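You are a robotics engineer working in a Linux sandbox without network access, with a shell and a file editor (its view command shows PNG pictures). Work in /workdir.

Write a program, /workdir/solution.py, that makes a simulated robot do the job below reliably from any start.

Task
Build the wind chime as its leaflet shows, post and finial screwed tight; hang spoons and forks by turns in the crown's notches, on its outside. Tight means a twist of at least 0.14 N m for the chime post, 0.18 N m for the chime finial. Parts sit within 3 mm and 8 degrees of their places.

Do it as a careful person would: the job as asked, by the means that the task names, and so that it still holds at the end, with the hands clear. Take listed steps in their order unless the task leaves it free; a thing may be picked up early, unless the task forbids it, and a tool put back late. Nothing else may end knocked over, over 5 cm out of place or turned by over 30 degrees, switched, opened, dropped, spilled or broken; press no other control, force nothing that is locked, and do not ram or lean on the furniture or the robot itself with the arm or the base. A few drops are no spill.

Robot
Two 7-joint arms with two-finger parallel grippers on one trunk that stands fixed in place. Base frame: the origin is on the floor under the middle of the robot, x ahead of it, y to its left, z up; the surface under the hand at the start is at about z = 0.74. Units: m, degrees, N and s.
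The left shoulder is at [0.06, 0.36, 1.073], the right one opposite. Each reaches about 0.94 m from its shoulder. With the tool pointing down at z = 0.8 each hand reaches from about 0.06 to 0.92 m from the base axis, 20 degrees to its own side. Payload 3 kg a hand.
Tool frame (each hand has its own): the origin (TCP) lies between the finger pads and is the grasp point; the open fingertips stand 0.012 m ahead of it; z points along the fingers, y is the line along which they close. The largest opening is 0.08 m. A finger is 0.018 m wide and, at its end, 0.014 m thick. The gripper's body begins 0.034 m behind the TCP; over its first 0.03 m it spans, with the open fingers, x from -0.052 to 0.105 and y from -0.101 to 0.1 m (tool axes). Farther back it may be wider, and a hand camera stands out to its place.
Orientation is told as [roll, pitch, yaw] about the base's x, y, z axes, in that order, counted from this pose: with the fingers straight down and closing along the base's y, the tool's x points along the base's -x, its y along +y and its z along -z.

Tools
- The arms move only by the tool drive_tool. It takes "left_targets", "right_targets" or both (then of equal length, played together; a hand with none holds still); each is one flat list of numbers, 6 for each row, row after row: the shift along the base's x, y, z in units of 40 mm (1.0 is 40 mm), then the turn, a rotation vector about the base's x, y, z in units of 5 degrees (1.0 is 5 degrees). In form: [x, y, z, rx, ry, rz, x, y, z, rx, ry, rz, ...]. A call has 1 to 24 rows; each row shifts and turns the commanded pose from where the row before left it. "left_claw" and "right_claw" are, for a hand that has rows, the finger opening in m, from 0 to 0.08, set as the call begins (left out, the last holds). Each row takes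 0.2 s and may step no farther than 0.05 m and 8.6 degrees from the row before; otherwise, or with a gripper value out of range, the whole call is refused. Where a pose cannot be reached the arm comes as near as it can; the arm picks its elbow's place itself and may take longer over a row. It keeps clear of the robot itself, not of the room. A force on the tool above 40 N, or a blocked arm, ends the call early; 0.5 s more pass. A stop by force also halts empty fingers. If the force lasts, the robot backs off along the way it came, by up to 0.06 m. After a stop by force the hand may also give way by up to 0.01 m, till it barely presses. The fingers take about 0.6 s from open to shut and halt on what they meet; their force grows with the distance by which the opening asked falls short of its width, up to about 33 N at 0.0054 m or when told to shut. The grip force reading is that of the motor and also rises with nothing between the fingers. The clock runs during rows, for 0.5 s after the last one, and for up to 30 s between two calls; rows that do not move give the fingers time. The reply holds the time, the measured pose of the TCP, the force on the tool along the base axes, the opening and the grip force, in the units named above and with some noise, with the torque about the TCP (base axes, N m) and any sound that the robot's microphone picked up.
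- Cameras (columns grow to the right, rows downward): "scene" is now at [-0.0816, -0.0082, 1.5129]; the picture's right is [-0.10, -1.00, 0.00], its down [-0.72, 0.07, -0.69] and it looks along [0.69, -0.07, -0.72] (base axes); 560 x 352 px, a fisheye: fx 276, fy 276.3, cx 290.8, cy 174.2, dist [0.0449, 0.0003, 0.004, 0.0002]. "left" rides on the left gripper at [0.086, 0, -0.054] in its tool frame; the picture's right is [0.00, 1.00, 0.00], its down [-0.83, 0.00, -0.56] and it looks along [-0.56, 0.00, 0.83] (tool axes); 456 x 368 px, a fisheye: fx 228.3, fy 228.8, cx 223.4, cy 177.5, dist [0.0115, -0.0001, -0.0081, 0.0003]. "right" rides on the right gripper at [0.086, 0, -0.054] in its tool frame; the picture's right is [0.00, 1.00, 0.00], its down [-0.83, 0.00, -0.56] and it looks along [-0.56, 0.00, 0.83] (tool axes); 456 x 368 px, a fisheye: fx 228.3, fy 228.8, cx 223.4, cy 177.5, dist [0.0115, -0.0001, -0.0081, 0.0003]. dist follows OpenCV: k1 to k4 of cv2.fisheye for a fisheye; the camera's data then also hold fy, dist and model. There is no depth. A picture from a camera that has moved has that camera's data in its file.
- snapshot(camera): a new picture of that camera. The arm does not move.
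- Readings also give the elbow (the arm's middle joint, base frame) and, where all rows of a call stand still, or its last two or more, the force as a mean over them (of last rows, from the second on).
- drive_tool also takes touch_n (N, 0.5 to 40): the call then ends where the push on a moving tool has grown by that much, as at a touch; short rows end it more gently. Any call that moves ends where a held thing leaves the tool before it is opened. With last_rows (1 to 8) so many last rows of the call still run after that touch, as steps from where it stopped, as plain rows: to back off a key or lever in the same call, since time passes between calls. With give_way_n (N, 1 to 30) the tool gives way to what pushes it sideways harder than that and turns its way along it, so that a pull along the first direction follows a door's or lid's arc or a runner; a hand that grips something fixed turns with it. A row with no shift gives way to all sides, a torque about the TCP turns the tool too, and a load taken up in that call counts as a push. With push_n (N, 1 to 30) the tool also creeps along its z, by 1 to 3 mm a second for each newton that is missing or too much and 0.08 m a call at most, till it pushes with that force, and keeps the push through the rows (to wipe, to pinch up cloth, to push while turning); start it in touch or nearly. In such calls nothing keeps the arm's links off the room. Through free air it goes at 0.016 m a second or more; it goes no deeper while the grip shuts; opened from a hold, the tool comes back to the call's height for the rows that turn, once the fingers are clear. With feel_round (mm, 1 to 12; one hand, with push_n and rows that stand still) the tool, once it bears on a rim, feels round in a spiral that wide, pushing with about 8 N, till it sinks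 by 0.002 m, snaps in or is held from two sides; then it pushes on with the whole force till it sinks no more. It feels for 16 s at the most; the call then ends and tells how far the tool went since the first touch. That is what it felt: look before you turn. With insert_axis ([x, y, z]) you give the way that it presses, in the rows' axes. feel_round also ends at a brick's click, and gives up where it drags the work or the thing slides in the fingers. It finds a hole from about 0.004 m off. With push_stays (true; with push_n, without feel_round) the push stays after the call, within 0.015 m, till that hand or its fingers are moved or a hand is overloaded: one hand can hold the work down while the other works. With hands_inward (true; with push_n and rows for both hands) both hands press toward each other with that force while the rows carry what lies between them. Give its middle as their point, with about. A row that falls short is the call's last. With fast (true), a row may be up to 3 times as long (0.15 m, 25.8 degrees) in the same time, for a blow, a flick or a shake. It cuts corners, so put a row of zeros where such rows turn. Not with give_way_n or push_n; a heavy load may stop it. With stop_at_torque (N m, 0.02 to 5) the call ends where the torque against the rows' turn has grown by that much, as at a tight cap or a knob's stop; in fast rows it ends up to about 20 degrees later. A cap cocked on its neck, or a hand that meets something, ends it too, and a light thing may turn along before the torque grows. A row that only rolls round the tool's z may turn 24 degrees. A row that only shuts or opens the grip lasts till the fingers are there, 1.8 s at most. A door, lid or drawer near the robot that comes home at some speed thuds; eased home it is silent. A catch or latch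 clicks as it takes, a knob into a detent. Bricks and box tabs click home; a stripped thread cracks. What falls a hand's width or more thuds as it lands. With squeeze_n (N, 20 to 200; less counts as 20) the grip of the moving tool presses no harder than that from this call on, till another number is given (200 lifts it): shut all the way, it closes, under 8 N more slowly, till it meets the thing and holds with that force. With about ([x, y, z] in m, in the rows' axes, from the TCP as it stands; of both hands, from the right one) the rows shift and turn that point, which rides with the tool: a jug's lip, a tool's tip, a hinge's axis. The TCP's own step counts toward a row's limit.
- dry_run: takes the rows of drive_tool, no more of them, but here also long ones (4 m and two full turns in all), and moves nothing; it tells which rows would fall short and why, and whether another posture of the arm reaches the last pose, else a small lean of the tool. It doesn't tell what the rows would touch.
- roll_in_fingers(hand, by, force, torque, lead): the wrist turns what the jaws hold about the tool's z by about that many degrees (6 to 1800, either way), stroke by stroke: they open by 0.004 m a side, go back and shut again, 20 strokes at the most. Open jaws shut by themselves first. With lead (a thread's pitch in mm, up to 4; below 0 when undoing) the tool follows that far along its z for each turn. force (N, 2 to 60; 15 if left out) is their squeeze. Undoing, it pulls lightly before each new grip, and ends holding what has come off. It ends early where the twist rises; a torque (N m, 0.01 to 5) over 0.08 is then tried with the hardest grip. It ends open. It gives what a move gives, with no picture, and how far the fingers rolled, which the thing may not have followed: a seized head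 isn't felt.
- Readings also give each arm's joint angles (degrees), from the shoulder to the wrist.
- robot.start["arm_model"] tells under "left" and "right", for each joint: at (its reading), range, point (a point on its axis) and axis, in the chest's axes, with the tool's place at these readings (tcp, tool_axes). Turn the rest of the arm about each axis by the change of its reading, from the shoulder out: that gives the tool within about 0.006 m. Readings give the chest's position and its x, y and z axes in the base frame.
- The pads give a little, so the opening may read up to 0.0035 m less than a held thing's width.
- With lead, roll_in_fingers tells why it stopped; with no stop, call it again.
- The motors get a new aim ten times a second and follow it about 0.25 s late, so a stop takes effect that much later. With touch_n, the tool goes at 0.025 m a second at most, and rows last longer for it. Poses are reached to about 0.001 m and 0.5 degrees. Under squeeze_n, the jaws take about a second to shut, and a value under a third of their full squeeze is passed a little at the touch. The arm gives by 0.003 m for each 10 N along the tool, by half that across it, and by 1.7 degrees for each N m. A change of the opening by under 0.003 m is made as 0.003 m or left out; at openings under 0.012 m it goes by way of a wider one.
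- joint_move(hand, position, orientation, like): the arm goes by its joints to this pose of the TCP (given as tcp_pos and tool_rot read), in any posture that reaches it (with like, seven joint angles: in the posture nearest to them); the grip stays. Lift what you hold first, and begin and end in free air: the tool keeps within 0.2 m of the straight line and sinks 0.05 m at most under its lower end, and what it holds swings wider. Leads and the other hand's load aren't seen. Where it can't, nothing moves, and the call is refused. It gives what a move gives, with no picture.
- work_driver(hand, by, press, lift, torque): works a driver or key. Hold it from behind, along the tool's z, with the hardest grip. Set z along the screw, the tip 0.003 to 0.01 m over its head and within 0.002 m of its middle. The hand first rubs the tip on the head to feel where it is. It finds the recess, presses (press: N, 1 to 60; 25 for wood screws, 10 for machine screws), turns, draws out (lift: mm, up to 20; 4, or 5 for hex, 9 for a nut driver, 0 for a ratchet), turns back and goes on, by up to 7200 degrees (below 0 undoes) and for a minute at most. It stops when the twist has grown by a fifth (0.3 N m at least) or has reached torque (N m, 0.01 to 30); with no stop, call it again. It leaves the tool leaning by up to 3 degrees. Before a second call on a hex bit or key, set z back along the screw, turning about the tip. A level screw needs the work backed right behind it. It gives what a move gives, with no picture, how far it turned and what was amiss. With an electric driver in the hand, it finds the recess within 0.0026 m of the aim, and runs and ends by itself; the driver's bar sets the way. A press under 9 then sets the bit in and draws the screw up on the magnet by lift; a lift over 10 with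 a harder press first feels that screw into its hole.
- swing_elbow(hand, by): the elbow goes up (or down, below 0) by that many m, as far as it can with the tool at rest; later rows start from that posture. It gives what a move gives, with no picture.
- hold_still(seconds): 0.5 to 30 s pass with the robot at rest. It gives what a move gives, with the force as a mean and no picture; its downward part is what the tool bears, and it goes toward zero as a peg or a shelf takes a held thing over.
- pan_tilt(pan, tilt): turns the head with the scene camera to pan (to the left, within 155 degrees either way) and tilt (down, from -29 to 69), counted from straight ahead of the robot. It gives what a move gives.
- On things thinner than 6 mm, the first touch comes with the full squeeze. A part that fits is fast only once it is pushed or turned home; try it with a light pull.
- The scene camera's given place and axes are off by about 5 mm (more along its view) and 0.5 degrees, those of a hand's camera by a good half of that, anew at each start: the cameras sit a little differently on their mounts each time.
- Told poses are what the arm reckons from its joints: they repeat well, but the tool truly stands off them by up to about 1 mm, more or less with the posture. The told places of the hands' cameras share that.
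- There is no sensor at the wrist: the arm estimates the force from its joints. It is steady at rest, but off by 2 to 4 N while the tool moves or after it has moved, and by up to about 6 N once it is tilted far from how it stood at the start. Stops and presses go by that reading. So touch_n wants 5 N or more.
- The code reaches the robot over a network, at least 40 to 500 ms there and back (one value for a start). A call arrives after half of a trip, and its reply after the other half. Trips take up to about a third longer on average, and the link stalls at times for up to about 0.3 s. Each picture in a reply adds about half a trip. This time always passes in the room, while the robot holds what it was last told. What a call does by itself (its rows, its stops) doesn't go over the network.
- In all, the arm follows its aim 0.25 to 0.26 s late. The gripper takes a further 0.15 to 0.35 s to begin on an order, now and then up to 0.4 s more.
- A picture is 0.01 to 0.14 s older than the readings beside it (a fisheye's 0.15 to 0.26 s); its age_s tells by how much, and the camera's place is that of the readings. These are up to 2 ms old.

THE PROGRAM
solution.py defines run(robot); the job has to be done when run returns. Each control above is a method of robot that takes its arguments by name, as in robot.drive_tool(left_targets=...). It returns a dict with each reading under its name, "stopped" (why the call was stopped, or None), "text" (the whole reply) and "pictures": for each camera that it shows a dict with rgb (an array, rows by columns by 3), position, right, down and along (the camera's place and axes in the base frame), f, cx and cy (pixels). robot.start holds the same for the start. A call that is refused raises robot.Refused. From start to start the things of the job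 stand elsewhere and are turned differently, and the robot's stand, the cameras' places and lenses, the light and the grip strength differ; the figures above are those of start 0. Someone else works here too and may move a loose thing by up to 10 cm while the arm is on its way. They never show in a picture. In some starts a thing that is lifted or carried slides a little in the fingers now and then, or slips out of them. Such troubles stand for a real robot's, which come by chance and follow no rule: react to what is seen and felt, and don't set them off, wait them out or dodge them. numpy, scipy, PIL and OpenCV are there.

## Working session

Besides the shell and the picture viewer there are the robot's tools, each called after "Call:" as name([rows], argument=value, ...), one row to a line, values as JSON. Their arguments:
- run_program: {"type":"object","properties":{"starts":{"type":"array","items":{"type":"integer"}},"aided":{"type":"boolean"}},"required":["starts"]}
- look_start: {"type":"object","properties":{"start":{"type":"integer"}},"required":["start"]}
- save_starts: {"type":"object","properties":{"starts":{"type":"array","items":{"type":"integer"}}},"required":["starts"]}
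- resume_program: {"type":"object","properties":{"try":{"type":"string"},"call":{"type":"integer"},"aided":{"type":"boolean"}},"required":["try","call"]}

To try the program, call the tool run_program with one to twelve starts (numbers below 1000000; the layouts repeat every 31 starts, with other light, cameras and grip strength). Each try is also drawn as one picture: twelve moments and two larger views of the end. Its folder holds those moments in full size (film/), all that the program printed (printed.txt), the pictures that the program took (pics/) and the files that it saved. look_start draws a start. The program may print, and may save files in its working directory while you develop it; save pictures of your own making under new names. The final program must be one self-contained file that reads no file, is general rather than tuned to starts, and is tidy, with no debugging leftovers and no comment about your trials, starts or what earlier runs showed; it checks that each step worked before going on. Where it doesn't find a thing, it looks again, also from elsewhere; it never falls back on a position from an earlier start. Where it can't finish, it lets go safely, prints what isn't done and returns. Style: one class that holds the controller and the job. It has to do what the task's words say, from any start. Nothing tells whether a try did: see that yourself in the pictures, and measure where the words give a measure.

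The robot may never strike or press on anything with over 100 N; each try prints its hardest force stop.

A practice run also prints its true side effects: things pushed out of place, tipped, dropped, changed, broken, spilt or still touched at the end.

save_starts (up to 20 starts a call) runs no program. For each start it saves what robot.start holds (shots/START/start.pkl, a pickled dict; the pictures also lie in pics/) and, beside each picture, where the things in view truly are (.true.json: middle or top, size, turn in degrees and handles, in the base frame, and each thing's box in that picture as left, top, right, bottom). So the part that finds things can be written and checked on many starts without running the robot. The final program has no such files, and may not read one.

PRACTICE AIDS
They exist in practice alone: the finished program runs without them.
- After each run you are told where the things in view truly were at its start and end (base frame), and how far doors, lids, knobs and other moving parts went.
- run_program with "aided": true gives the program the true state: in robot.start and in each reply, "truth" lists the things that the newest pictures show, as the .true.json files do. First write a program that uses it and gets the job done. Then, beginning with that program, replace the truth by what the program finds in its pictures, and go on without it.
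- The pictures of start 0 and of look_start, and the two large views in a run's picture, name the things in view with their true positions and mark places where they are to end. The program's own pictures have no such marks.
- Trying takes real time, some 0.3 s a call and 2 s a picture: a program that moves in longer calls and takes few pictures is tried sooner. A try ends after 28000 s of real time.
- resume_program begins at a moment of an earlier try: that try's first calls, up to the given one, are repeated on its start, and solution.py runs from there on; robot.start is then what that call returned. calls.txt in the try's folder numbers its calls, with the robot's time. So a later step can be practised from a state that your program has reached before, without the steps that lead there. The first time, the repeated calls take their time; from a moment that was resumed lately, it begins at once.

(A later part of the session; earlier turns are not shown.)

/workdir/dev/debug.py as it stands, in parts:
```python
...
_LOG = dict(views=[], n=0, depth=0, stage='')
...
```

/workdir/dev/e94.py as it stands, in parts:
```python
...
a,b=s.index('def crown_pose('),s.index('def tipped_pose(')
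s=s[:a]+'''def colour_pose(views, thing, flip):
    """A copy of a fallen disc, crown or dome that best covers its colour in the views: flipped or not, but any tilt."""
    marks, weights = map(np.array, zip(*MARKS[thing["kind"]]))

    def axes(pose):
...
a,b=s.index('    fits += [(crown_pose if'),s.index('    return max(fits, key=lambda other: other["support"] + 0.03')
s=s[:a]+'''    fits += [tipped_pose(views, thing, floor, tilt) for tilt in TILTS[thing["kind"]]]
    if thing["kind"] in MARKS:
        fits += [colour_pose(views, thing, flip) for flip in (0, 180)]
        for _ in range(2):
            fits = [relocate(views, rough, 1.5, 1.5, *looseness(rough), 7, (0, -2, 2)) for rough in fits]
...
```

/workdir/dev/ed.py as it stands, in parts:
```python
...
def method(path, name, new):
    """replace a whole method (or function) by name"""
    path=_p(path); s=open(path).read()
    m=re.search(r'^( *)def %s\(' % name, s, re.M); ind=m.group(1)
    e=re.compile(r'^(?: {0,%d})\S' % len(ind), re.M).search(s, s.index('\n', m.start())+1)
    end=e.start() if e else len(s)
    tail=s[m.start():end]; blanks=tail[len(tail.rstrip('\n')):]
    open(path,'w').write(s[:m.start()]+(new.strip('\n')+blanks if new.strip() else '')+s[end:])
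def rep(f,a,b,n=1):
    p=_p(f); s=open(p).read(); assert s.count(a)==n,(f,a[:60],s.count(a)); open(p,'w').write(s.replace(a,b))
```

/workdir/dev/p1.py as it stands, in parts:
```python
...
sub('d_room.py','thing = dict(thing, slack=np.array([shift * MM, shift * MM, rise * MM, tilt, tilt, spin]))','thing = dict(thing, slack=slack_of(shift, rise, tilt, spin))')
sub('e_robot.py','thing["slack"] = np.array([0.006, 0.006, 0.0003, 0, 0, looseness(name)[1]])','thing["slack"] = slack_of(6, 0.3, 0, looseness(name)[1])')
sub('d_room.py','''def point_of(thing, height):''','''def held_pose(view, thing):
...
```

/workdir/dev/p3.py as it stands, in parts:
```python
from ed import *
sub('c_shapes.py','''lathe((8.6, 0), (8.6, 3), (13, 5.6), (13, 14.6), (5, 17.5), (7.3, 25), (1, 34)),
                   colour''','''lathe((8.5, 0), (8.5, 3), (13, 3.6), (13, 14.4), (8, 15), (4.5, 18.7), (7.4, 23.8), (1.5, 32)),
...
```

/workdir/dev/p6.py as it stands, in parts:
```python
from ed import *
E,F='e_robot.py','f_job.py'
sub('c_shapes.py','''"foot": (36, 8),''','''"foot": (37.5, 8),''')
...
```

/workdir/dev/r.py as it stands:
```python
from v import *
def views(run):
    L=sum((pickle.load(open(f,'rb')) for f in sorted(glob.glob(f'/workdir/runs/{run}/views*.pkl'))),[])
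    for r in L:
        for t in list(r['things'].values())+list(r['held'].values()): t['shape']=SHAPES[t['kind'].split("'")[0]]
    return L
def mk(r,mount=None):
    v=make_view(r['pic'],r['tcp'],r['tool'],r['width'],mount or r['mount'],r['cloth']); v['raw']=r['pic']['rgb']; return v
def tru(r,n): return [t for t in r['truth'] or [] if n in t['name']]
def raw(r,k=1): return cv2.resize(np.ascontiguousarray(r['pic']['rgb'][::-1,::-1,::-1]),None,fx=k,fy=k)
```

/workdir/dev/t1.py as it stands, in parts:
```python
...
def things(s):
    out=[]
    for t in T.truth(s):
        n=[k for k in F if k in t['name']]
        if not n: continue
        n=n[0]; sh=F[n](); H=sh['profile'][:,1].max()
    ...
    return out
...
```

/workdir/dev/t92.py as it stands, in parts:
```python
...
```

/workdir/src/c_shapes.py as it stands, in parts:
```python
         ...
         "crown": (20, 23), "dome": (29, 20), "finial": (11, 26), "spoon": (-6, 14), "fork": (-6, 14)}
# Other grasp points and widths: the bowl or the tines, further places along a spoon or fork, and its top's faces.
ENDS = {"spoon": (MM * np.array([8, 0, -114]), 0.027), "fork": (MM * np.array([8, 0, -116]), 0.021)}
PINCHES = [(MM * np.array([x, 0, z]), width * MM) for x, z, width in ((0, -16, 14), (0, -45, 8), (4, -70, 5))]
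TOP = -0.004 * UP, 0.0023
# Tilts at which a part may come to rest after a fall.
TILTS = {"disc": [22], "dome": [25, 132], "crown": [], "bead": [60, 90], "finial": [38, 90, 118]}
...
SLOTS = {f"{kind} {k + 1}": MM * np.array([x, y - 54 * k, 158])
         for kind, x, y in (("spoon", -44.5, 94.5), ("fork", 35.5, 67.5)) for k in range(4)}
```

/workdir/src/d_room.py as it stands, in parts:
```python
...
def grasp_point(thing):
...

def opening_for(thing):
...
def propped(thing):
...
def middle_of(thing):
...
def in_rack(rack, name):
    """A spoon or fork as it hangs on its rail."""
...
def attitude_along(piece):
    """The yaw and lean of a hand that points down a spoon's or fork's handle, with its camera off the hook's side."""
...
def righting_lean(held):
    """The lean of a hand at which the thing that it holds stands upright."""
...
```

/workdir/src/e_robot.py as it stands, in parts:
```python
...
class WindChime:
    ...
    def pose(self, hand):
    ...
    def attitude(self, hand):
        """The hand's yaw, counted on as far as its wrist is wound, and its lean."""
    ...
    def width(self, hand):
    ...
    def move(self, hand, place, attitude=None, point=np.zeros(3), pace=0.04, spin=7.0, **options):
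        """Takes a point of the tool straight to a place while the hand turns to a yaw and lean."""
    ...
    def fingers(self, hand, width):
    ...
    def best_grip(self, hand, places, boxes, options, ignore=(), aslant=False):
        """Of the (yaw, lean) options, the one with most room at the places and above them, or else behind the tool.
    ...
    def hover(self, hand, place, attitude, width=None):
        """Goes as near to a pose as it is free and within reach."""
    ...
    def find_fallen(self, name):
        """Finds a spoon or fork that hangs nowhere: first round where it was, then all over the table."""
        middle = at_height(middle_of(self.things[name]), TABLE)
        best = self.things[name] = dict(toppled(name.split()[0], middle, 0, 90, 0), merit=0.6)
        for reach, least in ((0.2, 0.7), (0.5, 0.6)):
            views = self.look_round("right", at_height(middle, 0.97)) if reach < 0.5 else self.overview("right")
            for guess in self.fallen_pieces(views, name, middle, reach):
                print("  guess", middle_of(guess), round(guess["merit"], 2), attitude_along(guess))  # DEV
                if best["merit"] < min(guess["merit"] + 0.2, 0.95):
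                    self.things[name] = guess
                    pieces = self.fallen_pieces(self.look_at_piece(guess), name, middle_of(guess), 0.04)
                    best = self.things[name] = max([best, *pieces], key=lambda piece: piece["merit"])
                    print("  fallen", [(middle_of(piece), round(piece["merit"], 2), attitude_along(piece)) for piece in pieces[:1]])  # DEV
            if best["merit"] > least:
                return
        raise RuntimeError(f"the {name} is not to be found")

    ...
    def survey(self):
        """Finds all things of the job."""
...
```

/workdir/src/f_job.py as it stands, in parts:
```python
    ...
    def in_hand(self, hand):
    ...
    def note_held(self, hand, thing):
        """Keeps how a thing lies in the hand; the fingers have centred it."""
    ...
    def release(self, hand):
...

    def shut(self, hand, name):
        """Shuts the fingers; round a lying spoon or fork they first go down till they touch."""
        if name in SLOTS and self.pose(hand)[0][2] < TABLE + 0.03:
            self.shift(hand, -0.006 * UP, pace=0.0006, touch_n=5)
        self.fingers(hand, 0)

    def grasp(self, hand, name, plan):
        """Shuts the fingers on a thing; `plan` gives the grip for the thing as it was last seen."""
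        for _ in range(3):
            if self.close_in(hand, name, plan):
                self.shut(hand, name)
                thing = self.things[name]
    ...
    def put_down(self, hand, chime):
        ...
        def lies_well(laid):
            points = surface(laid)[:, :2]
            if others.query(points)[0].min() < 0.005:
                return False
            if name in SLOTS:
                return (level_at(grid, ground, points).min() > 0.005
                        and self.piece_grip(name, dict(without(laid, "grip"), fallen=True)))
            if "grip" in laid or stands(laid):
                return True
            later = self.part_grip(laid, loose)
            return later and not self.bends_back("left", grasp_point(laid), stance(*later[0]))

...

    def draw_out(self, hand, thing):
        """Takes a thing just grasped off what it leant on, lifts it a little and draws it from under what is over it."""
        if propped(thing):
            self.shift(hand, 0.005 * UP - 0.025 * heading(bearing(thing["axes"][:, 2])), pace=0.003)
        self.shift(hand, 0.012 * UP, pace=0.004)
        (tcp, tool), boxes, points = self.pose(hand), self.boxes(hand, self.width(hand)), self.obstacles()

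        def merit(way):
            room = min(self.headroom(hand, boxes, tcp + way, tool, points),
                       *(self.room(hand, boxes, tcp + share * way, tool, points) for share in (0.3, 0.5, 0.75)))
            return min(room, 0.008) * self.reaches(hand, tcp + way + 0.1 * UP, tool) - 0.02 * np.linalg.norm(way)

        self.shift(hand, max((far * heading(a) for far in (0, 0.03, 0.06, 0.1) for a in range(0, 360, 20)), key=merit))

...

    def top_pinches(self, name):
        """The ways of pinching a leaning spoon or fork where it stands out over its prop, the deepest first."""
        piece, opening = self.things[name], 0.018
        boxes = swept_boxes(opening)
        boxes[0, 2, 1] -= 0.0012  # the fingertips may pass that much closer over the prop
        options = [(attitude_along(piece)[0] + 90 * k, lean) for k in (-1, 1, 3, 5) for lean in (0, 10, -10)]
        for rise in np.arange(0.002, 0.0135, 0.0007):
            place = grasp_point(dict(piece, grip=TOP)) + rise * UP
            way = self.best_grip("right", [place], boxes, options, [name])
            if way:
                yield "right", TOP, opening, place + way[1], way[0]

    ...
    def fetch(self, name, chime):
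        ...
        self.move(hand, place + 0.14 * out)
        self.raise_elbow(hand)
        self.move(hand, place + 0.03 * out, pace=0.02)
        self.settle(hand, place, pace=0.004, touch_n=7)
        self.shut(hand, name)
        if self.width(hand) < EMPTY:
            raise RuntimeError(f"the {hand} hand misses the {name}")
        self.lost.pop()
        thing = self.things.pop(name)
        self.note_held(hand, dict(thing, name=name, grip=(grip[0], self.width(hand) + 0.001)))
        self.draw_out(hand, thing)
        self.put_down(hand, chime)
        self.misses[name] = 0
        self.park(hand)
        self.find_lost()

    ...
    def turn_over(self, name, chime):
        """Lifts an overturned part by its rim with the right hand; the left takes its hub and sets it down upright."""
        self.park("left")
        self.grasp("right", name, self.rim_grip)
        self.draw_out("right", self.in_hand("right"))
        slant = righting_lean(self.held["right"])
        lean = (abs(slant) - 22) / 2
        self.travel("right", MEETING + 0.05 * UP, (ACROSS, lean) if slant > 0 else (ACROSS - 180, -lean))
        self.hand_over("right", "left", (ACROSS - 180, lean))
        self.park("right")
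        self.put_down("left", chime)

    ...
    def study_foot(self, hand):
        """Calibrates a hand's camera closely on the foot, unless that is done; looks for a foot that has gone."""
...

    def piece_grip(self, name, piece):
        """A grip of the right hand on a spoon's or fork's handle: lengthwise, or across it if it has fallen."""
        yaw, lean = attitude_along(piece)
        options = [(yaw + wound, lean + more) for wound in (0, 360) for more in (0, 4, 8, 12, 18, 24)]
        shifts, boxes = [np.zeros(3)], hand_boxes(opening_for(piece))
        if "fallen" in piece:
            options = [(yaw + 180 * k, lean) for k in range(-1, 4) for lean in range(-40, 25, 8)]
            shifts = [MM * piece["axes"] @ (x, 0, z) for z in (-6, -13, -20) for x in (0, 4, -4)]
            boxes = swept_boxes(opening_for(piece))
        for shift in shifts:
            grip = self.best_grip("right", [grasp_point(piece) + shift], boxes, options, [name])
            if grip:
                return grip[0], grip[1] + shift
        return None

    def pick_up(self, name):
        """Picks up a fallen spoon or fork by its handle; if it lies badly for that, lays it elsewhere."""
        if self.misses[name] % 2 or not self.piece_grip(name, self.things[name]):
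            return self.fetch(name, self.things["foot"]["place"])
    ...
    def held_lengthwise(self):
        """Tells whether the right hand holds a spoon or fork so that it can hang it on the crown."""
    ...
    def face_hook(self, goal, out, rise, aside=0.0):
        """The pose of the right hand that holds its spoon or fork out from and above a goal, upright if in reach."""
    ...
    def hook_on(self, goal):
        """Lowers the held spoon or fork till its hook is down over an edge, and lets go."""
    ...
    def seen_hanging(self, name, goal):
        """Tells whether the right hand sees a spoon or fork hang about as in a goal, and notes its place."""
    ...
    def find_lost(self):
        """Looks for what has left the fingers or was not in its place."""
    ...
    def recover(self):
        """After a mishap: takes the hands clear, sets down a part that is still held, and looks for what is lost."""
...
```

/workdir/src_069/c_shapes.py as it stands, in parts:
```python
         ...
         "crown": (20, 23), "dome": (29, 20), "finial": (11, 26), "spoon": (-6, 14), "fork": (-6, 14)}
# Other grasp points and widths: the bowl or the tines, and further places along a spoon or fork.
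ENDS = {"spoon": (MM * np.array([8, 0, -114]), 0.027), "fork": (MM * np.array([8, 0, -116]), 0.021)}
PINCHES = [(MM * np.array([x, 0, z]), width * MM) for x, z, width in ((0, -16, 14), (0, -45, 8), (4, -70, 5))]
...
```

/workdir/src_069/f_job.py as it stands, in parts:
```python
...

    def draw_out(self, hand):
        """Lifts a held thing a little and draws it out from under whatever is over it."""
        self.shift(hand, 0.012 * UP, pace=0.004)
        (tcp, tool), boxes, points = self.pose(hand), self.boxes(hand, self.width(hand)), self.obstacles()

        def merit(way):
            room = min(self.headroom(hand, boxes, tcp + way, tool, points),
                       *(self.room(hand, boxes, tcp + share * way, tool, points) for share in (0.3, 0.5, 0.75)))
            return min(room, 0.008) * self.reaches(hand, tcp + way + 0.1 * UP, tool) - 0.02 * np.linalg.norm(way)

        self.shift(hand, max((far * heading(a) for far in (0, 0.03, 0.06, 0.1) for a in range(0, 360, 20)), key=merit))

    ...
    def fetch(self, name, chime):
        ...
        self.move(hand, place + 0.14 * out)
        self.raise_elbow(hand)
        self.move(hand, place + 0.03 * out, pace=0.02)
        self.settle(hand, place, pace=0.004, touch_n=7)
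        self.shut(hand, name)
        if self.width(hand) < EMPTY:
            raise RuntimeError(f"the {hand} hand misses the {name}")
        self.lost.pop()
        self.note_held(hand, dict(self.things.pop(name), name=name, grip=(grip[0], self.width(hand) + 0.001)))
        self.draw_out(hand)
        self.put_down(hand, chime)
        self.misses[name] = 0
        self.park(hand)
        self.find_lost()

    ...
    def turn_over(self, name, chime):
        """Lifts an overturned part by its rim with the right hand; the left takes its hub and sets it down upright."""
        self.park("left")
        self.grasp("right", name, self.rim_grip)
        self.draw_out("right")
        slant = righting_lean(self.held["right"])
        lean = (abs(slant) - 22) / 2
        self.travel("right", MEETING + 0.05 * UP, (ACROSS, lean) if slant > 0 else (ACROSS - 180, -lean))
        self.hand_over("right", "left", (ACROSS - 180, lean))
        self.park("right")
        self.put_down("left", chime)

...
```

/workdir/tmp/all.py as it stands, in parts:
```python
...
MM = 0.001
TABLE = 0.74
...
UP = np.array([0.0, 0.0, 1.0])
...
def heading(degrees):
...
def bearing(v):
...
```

View /workdir/tmp/a.png

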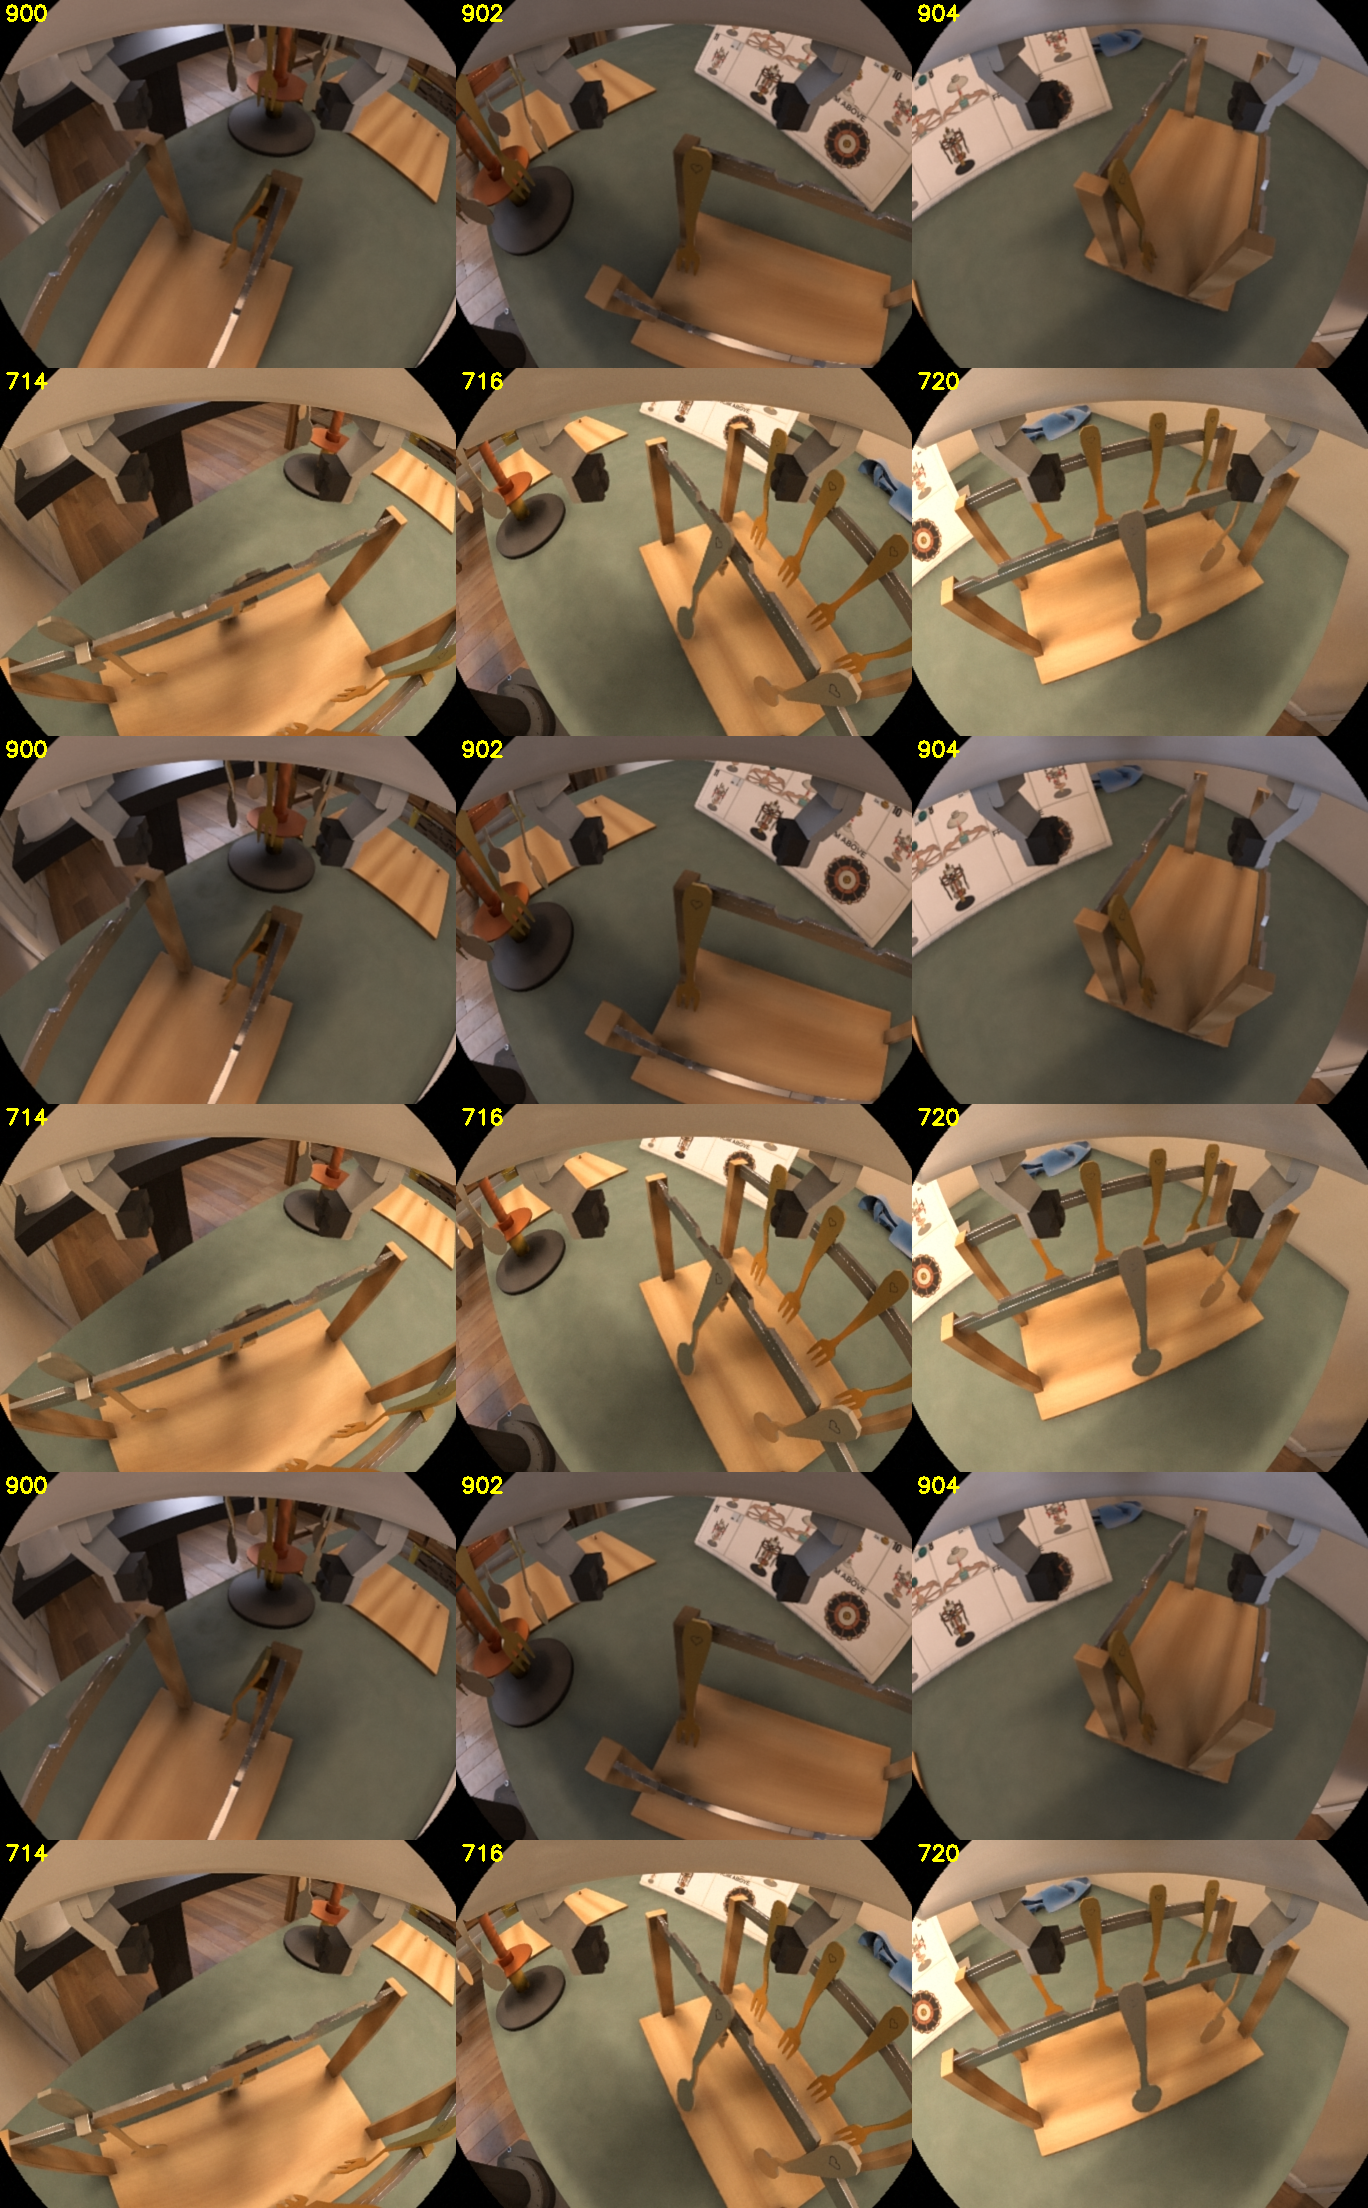

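```bash
cd /workdir/dev; for s in 130 129; do grep "view \|look_at_piece\|fallen_pieces" ../runs/072_start$s/log.txt | sed -n 28,37p | cut -c1-70 | tr '\n' ' '; echo; done; cat > t93.py <<'EOF'
from r import *
rows=[]
for s,ns in ((125,(34,35,36)),(130,(26,27,28)),(129,(26,27,28))):
    L=views('072_start%d'%s); L={i+1:r for i,r in enumerate(L)}
    print(s,[ (t.get('middle'),t.get('size'),t.get('turn')) for t in tru(L[ns[0]],'spoon') if t['middle'][2]<.8], L[ns[0]]['tcp'])
    rows.append(np.hstack([raw(L[n]) for n in ns]))
cv2.imwrite('/workdir/tmp/a.png',np.vstack(rows))
EOF
python3 t93.py
```

```text
      view 24       view 25     #113 fallen_pieces spoon 1 [0.5885, -0.3193, 0.74] 0.2     #113 look_at_piece .       view 26       view 27       view 28     #125 fallen_pieces spoon 1 [0.5887, -0.3305, 0.7533] 0.04     #125 look_at_piece .       view 29 
      view 24       view 25     #118 fallen_pieces spoon 1 [0.6107, -0.2882, 0.74] 0.2     #118 look_at_piece .       view 26       view 27       view 28     #129 fallen_pieces spoon 1 [0.6111, -0.2737, 0.75] 0.04     #129 look_at_piece .       view 29 Traceback (most recent call last):
  File "/workdir/dev/t93.py", line 5, in <module>
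    print(s,[ (t.get('middle'),t.get('size'),t.get('turn')) for t in tru(L[ns[0]],'spoon') if t['middle'][2]<.8], L[ns[0]]['tcp'])
                                                                                              ~^^^^^^^^^^
KeyError: 'middle'
```

View /workdir/tmp/a.png

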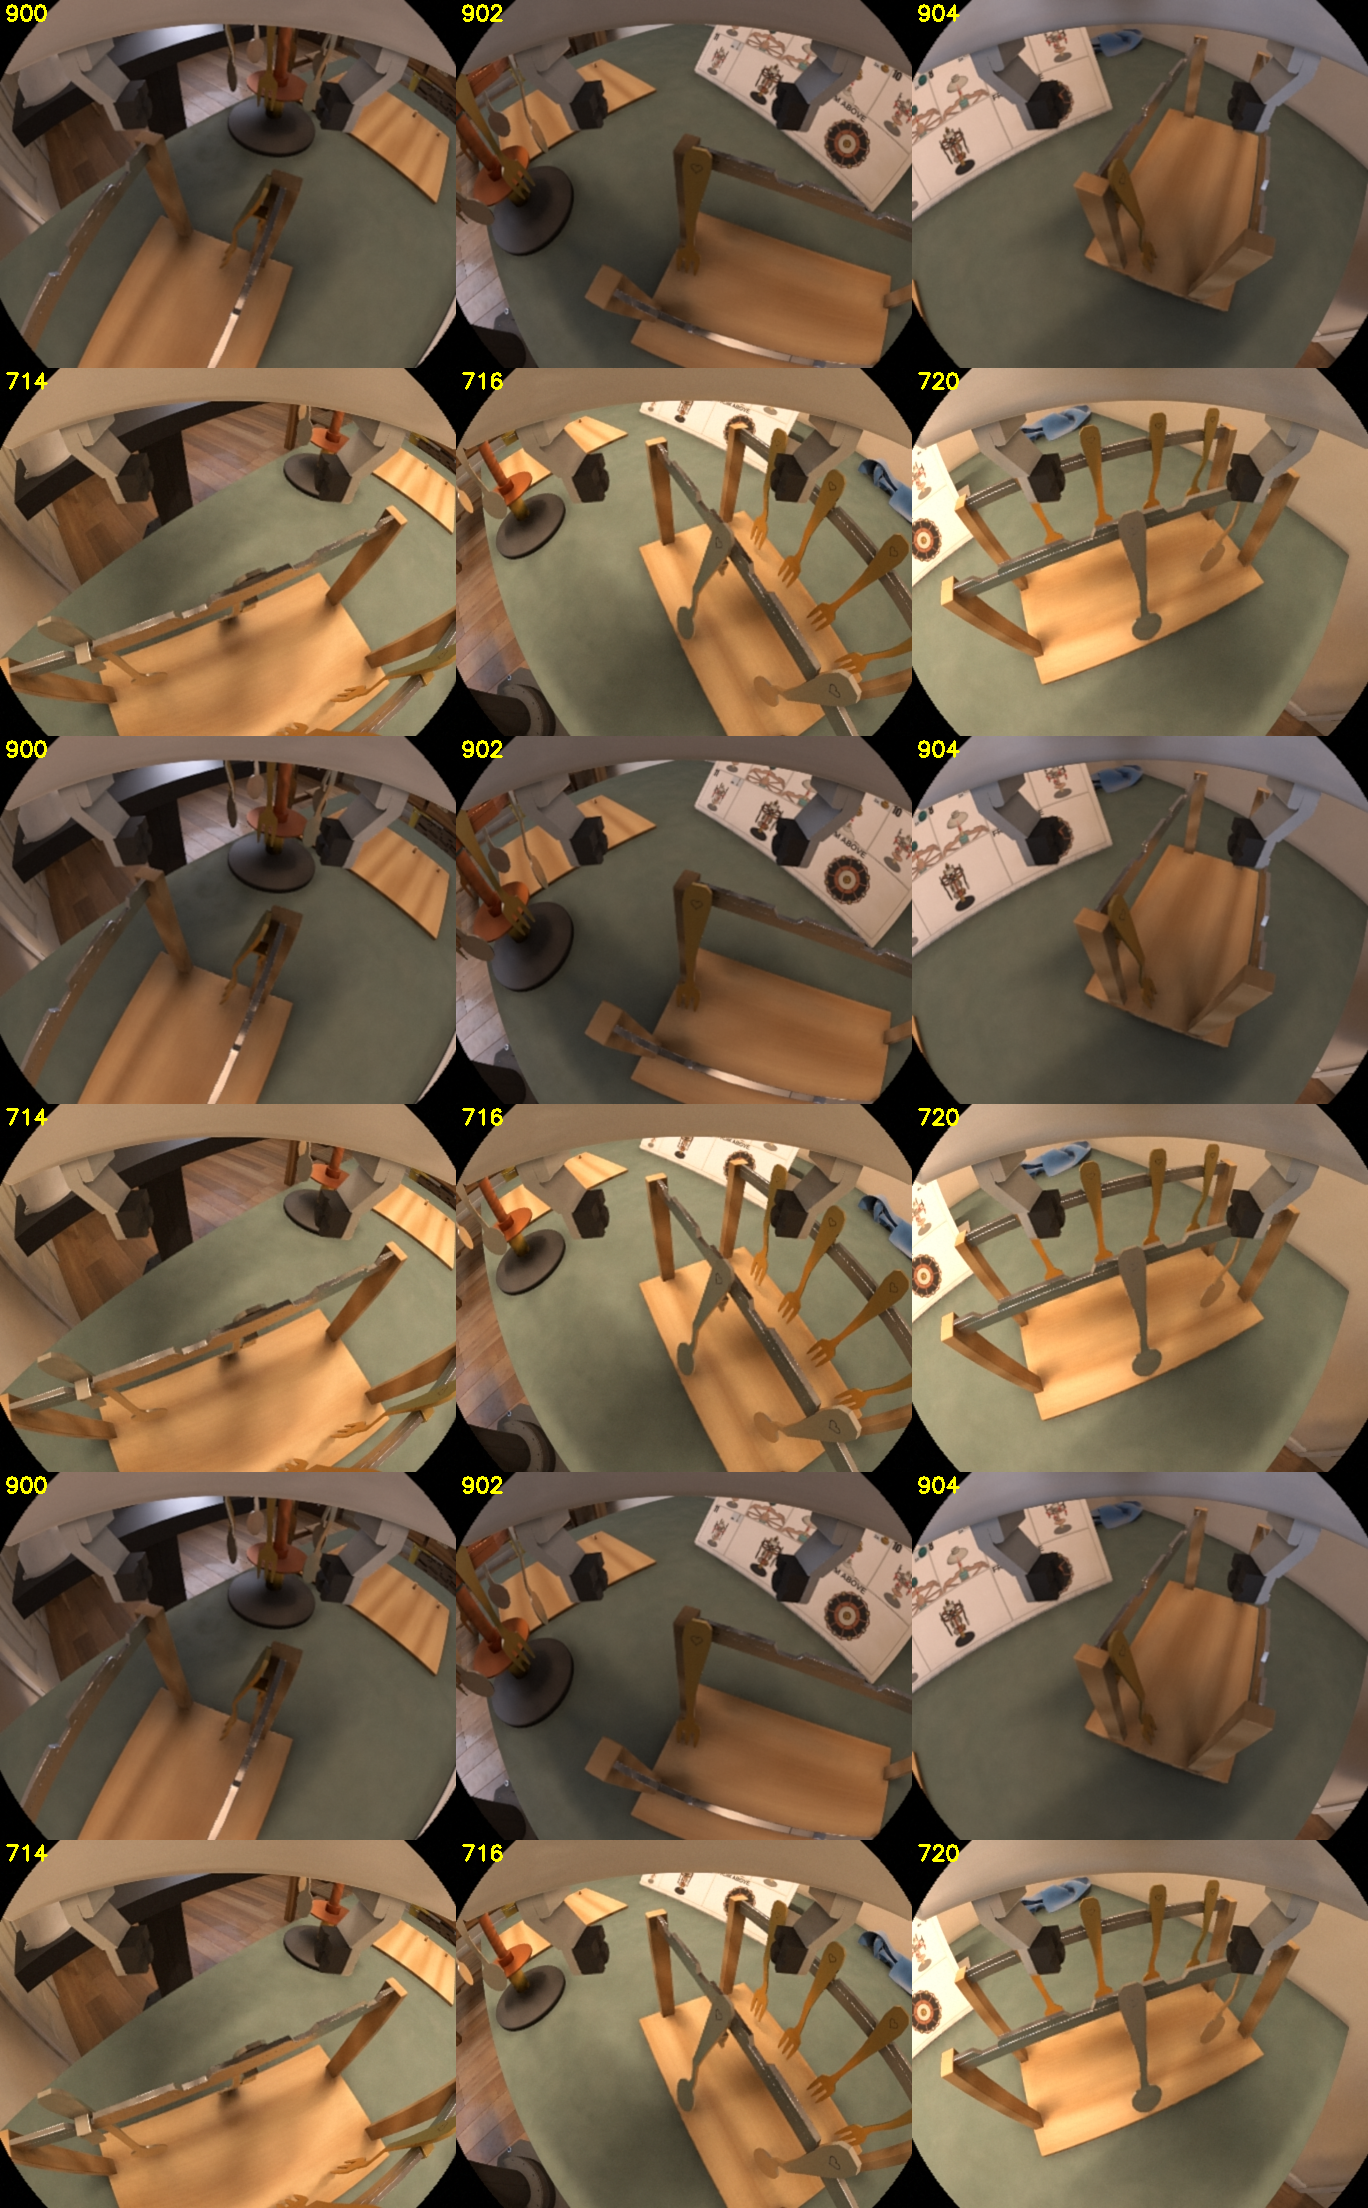

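```bash
cd /workdir/dev; cat > t93.py <<'EOF'
from r import *
rows=[]
for s,ns in ((125,(34,35,36)),(130,(26,27,28)),(129,(26,27,28))):
    L=views('072_start%d'%s)
    print(s,tru(L[ns[0]],'spoon')[0], L[ns[0]]['tcp'],L[ns[2]]['tcp'])
    rows.append(np.hstack([raw(L[n]) for n in ns]))
cv2.imwrite('/workdir/tmp/a.png',np.vstack(rows))
EOF
python3 t93.py; grep -n -A12 "^def stands_out\|^def hues" ../src/b_see.py; grep -n -A24 "^def streak_candidates" ../src/b_see.py
```

```text
125 {'name': 'chime spoon', 'centre': [0.572, -0.19, 0.751], 'size': [0.028, 0.013, 0.137], 'yaw': -132.0, 'tilt': 94, 'foot_top_z': [0.733, 0.77]} [ 0.5519 -0.1829  0.8415] [ 0.5857 -0.2048  0.841 ]
130 {'name': 'chime spoon', 'centre': [0.593, -0.336, 0.751], 'size': [0.028, 0.013, 0.137], 'yaw': 87.0, 'tilt': 94, 'foot_top_z': [0.733, 0.77]} [ 0.5747 -0.3171  0.8626] [ 0.6027 -0.345   0.8837]
129 {'name': 'chime spoon', 'centre': [0.612, -0.272, 0.751], 'size': [0.028, 0.013, 0.137], 'yaw': 104.0, 'tilt': 94, 'foot_top_z': [0.733, 0.77]} [ 0.5962 -0.2606  0.8494] [ 0.6261 -0.2864  0.8797]
279:def hues(view, points):
280-    """The colours at points, in a measure that makes little of shade."""
281-    logs = np.log(sample(view["rgb"], project(view, points)) + 8)
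282-    return logs - 0.6 * logs.mean(-1, keepdims=True)
283-
284-
285:def stands_out(middle, one, other):
286-    """How much a colour differs from those on both sides of it, from 0 to 1."""
287-    to_one, to_other, across = (np.linalg.norm(step, axis=-1) for step in (middle - one, middle - other, one - other))
288-    return np.clip((np.minimum(to_one, to_other) - across / 2) / 0.15, 0, 1)
289-
290-
291-def streak_candidates(views, grid, count):
292-    """Places on a grid, and headings, at which lies something as long and thin as a spoon, of whatever colour."""
293-    step = grid[1, 0, 0] - grid[0, 0, 0]
294-    plans = [(hues(view, grid), in_sight(view, grid)) for view in views]
295-    seen = np.sum([sight for _, sight in plans], axis=0, dtype=float)
296-    offsets = np.moveaxis(np.mgrid[-25:26, -25:26], 0, -1) * step
297-    yaws, scores = np.arange(-90, 90, 5.0), []
291:def streak_candidates(views, grid, count):
292-    """Places on a grid, and headings, at which lies something as long and thin as a spoon, of whatever colour."""
293-    step = grid[1, 0, 0] - grid[0, 0, 0]
294-    plans = [(hues(view, grid), in_sight(view, grid)) for view in views]
295-    seen = np.sum([sight for _, sight in plans], axis=0, dtype=float)
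296-    offsets = np.moveaxis(np.mgrid[-25:26, -25:26], 0, -1) * step
297-    yaws, scores = np.arange(-90, 90, 5.0), []
298-    for yaw in yaws:
299-        aside = np.round(0.016 * heading(yaw + 90)[:2] / step).astype(int)
300-        total = sum(sight * stands_out(plan, np.roll(plan, aside, (0, 1)), np.roll(plan, -aside, (0, 1)))
301-                    for plan, sight in plans)
302-        line = (np.abs(offsets @ turn(UP, yaw)[:2, :2]) < (0.068, 0.004)).all(-1)
303-        scores.append(cv2.filter2D(total / (seen + 0.3), -1, line / line.sum(), borderType=cv2.BORDER_CONSTANT))
304-    return [(grid[index], yaws[np.argmax(scores, axis=0)[index]]) for index in peaks(np.max(scores, axis=0), 15, count)]
305-
306-
307-# ---------------------------------------------------------------- silhouettes
308-
309-CELL, CELLS = 0.0007, 96
310-
311-
312-def colour_window(view, colour, middle):
313-    """A square facing the camera round a point: the eye, the axes, where it has the colour, where it is seen."""
314-    along = unit(middle - view["eye"])
315-    across = unit(np.cross(view["axes"][1], along))
```

View /workdir/tmp/a.png

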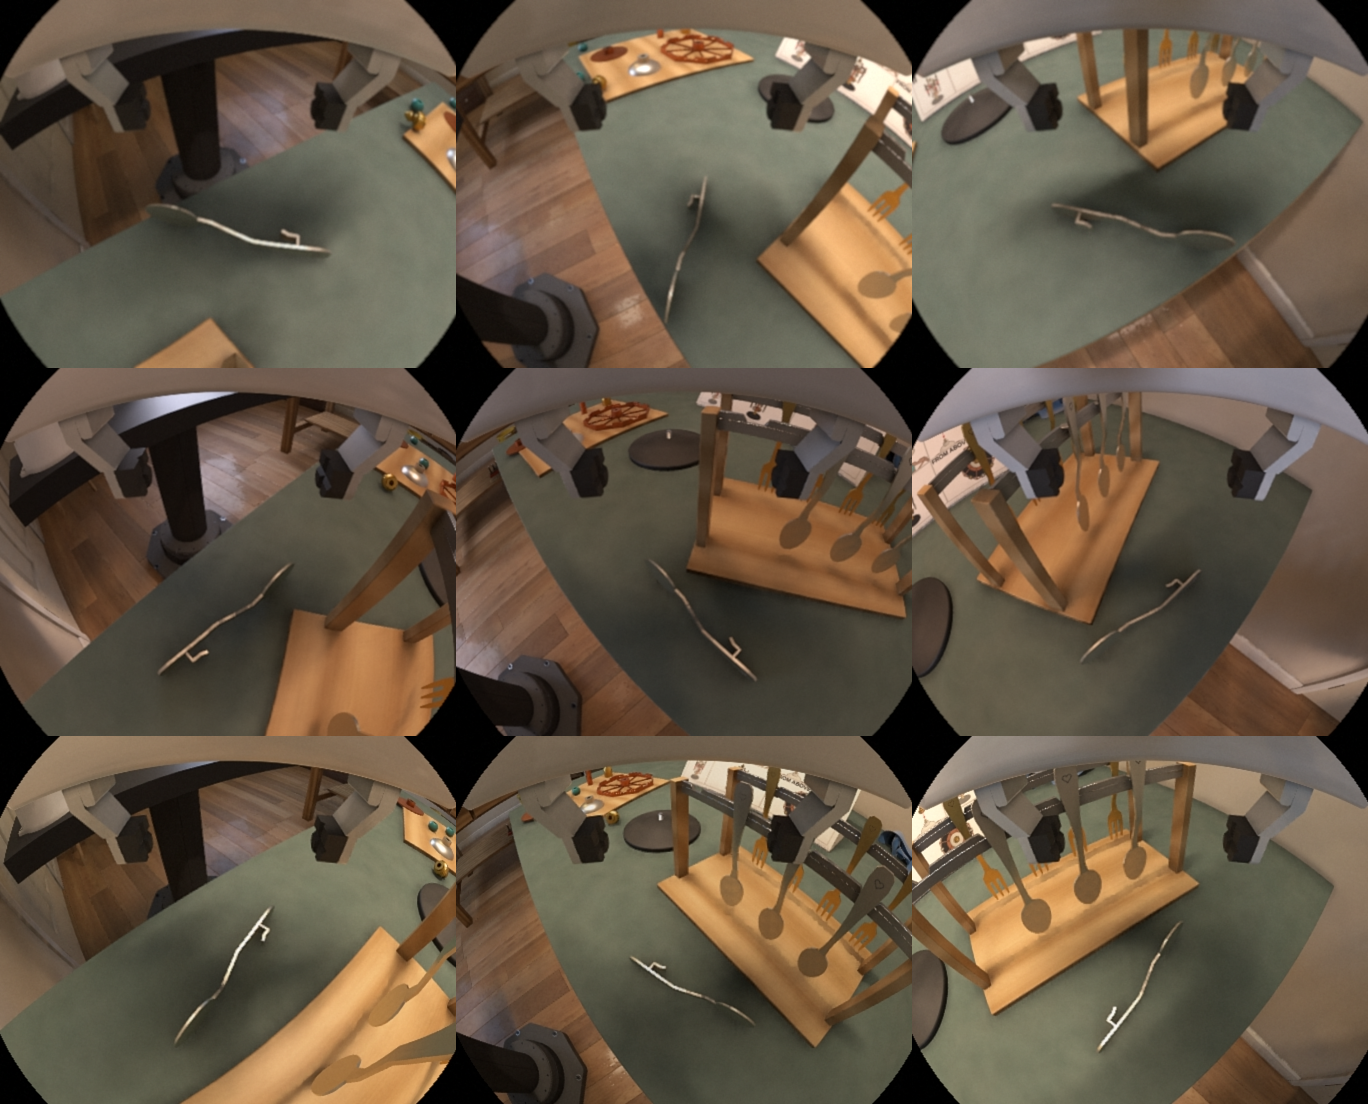

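```bash
cd /workdir/dev; cat > /tmp/e2.py <<'EOF'
import sys; sys.path.insert(0,'/workdir/dev')
from ed import rep, method
rep('c_shapes.py','''# Other grasp points and widths: the bowl or the tines, further places along a spoon or fork, and its top's faces.
''','''# Other grasp points and widths: the bowl or the tines, and further places along a spoon or fork.
''')
rep('c_shapes.py','''TOP = -0.004 * UP, 0.0023
''','')
method('f_job.py','top_pinches','')
rep('f_job.py','''    def draw_out(self, hand, thing):
        """Takes a thing just grasped off what it leant on, lifts it a little and draws it from under what is over it."""
        if propped(thing):
            self.shift(hand, 0.005 * UP - 0.025 * heading(bearing(thing["axes"][:, 2])), pace=0.003)
''','''    def draw_out(self, hand):
        """Lifts a held thing a little and draws it out from under whatever is over it."""
        thing = self.in_hand(hand)
        if propped(thing):  # its hook may be under the rail
            self.shift(hand, -0.013 * heading(bearing(thing["axes"][:, 2])), pace=0.003)
''')
rep('f_job.py','''        if propped(thing):
            yield from itertools.islice(self.top_pinches(name), 1)
''','')
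rep('f_job.py','''        thing = self.things.pop(name)
        self.note_held(hand, dict(thing, name=name, grip=(grip[0], self.width(hand) + 0.001)))
        self.draw_out(hand, thing)
''','''        self.note_held(hand, dict(self.things.pop(name), name=name, grip=(grip[0], self.width(hand) + 0.001)))
        self.draw_out(hand)
''')
rep('f_job.py','''self.draw_out("right", self.in_hand("right"))''','''self.draw_out("right")''',2)
method('f_job.py','piece_grip','''
    def piece_grip(self, name, piece):
        """A grip of the right hand on a spoon's or fork's handle: lengthwise, or across it if it lies."""
        yaw, lean = attitude_along(piece)
        options = [(yaw + wound, lean + more) for wound in (0, 360) for more in (0, 4, 8, 12, 18, 24)]
        shifts, boxes = [np.zeros(3)], (swept_boxes if "fallen" in piece else hand_boxes)(opening_for(piece))
        if "fallen" in piece and propped(piece):  # only its top stands out over the rail
            options = [(yaw, 0), (yaw + 360, 0)]
            shifts = [MM * (piece["axes"] @ (0, y, 3) + z * UP) for z in (9, 11, 13, 15) for y in (0, 3, -3)]
        elif "fallen" in piece:
            options = [(yaw + 180 * k, lean) for k in range(-1, 4) for lean in range(-40, 25, 8)]
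            shifts = [MM * piece["axes"] @ (x, 0, z) for z in (-6, -13, -20) for x in (0, 4, -4)]
        for shift in shifts:
            grip = self.best_grip("right", [grasp_point(piece) + shift], boxes, options, [name])
            if grip:
                return grip[0], grip[1] + shift
        return None
''')
method('f_job.py','shut','''
    def shut(self, hand, name):
        """Shuts the fingers; round a fallen spoon or fork they first go down till they touch the floor or the rail."""
        thing, height = self.things[name], self.pose(hand)[0][2]
        over_rail = propped(thing) and height > thing["place"][2]
        if over_rail or name in SLOTS and height < TABLE + 0.03:
            self.shift(hand, (-0.009 if over_rail else -0.006) * UP, pace=0.0006, touch_n=5)
        if over_rail:
            self.shift(hand, 0.0012 * UP)
        self.fingers(hand, 0)
''')
rep('e_robot.py','''                    best = self.things[name] = max([best''','''                    for piece in filter(propped, pieces):
                        piece["merit"] -= 0.2  # much in the rack looks like one
                    best = self.things[name] = max([best''')
EOF
python3 /tmp/e2.py; cat > x13.py <<'EOF'
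def _script(c):
    c.survey(); c.study_foot('right'); h = 'right'
    odd = int(c.things['rack']['place'][1] * 1e4) % 2
    c.find_hanging = lambda name: False
    c.clear_rack = lambda name: False
    for name, y in (('spoon 1', 0.094 if odd else 0.108), ('fork 1', 0.112 if odd else 0.07)):
        rack = c.things['rack']; c.grasp(h, name, lambda p: c.piece_grip(name, p)); c.racked.discard(name)
        yaw = c.attitude(h)[0]
        c.shift(h, 0.016 * UP, pace=0.004); c.shift(h, -0.018 * heading(yaw), pace=0.005)
        x = (-0.04 if 'spoon' in name else 0.04) - (0.022 if y > 0.1 else 0.016)
        att = (yaw, righting_lean(c.held[h]) - (10 if 'fork' in name else 8))
        for z in (0.175, 0.158 if y > 0.1 else 0.149): c.move(h, rack['place'] + rack['axes'] @ (x, y, z), att, c.held[h]['place'])
        c.release(h); c.shift(h, 0.05 * UP)
        c.things[name]['laid'] = True; c.lost.append((h, name)); n0 = _LOG['n']
        try:
            c.find_lost()
            p = c.things[name]; print('Trouble? found', name, middle_of(p).round(3), np.round(attitude_along(p)), round(p['merit'], 2), ((p['place'] - rack['place']) @ rack['axes']).round(4))
            c.pick_up(name)
            print('Trouble? held', c.held_lengthwise(), h in c.held and (round(righting_lean(c.held[h])), c.held[h]['place'].round(4)))
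            if not c.held_lengthwise(): continue
            c.hover(h, rack['place'] + rack['axes'] @ (-0.1, 0.1, 0.24), c.attitude(h))
            goal = in_rack(rack, name); c.hover(h, *c.face_hook(goal, 0.018, 0.021)); c.hook_on(goal)
            print('Trouble? hung', c.seen_hanging(name, goal), _LOG['n'] - n0)
        except (RuntimeError, ValueError, LookupError, c.robot.Refused) as e:
            print('Trouble:', e)
            if not isinstance(e, RuntimeError): print(_tb.format_exc())
            if h in c.held: return
            c.lost.clear(); c.recover()
EOF
cd ..; dev/build.sh dev; cd dev; sed -i '/pinch/d' t92.py; timeout 100 python3 t92.py; cd ..; dev/build.sh dev dev/x13.py
```

```text
2502 solution.py
130 [ 0.7186 -0.266   0.8181] [ 25. -16.] merit 0.74 top in rack [0.0358 0.1143 0.1431] 25.422243356975624 [0.2676 0.0108 0.9635]
  grip ((np.float64(25.17541239037027), 0), array([0.0007, 0.0004, 0.0139]))
132 [ 0.6844 -0.2922  0.8181] [-20. -21.] merit 0.73 top in rack [-0.0388  0.0137  0.1412] -19.497120784594568 [ 0.3526 -0.0267  0.9354]
  grip ((np.float64(-19.849094981247617), 0), array([0.002 , 0.0024, 0.0119]))
2530 solution.py
```

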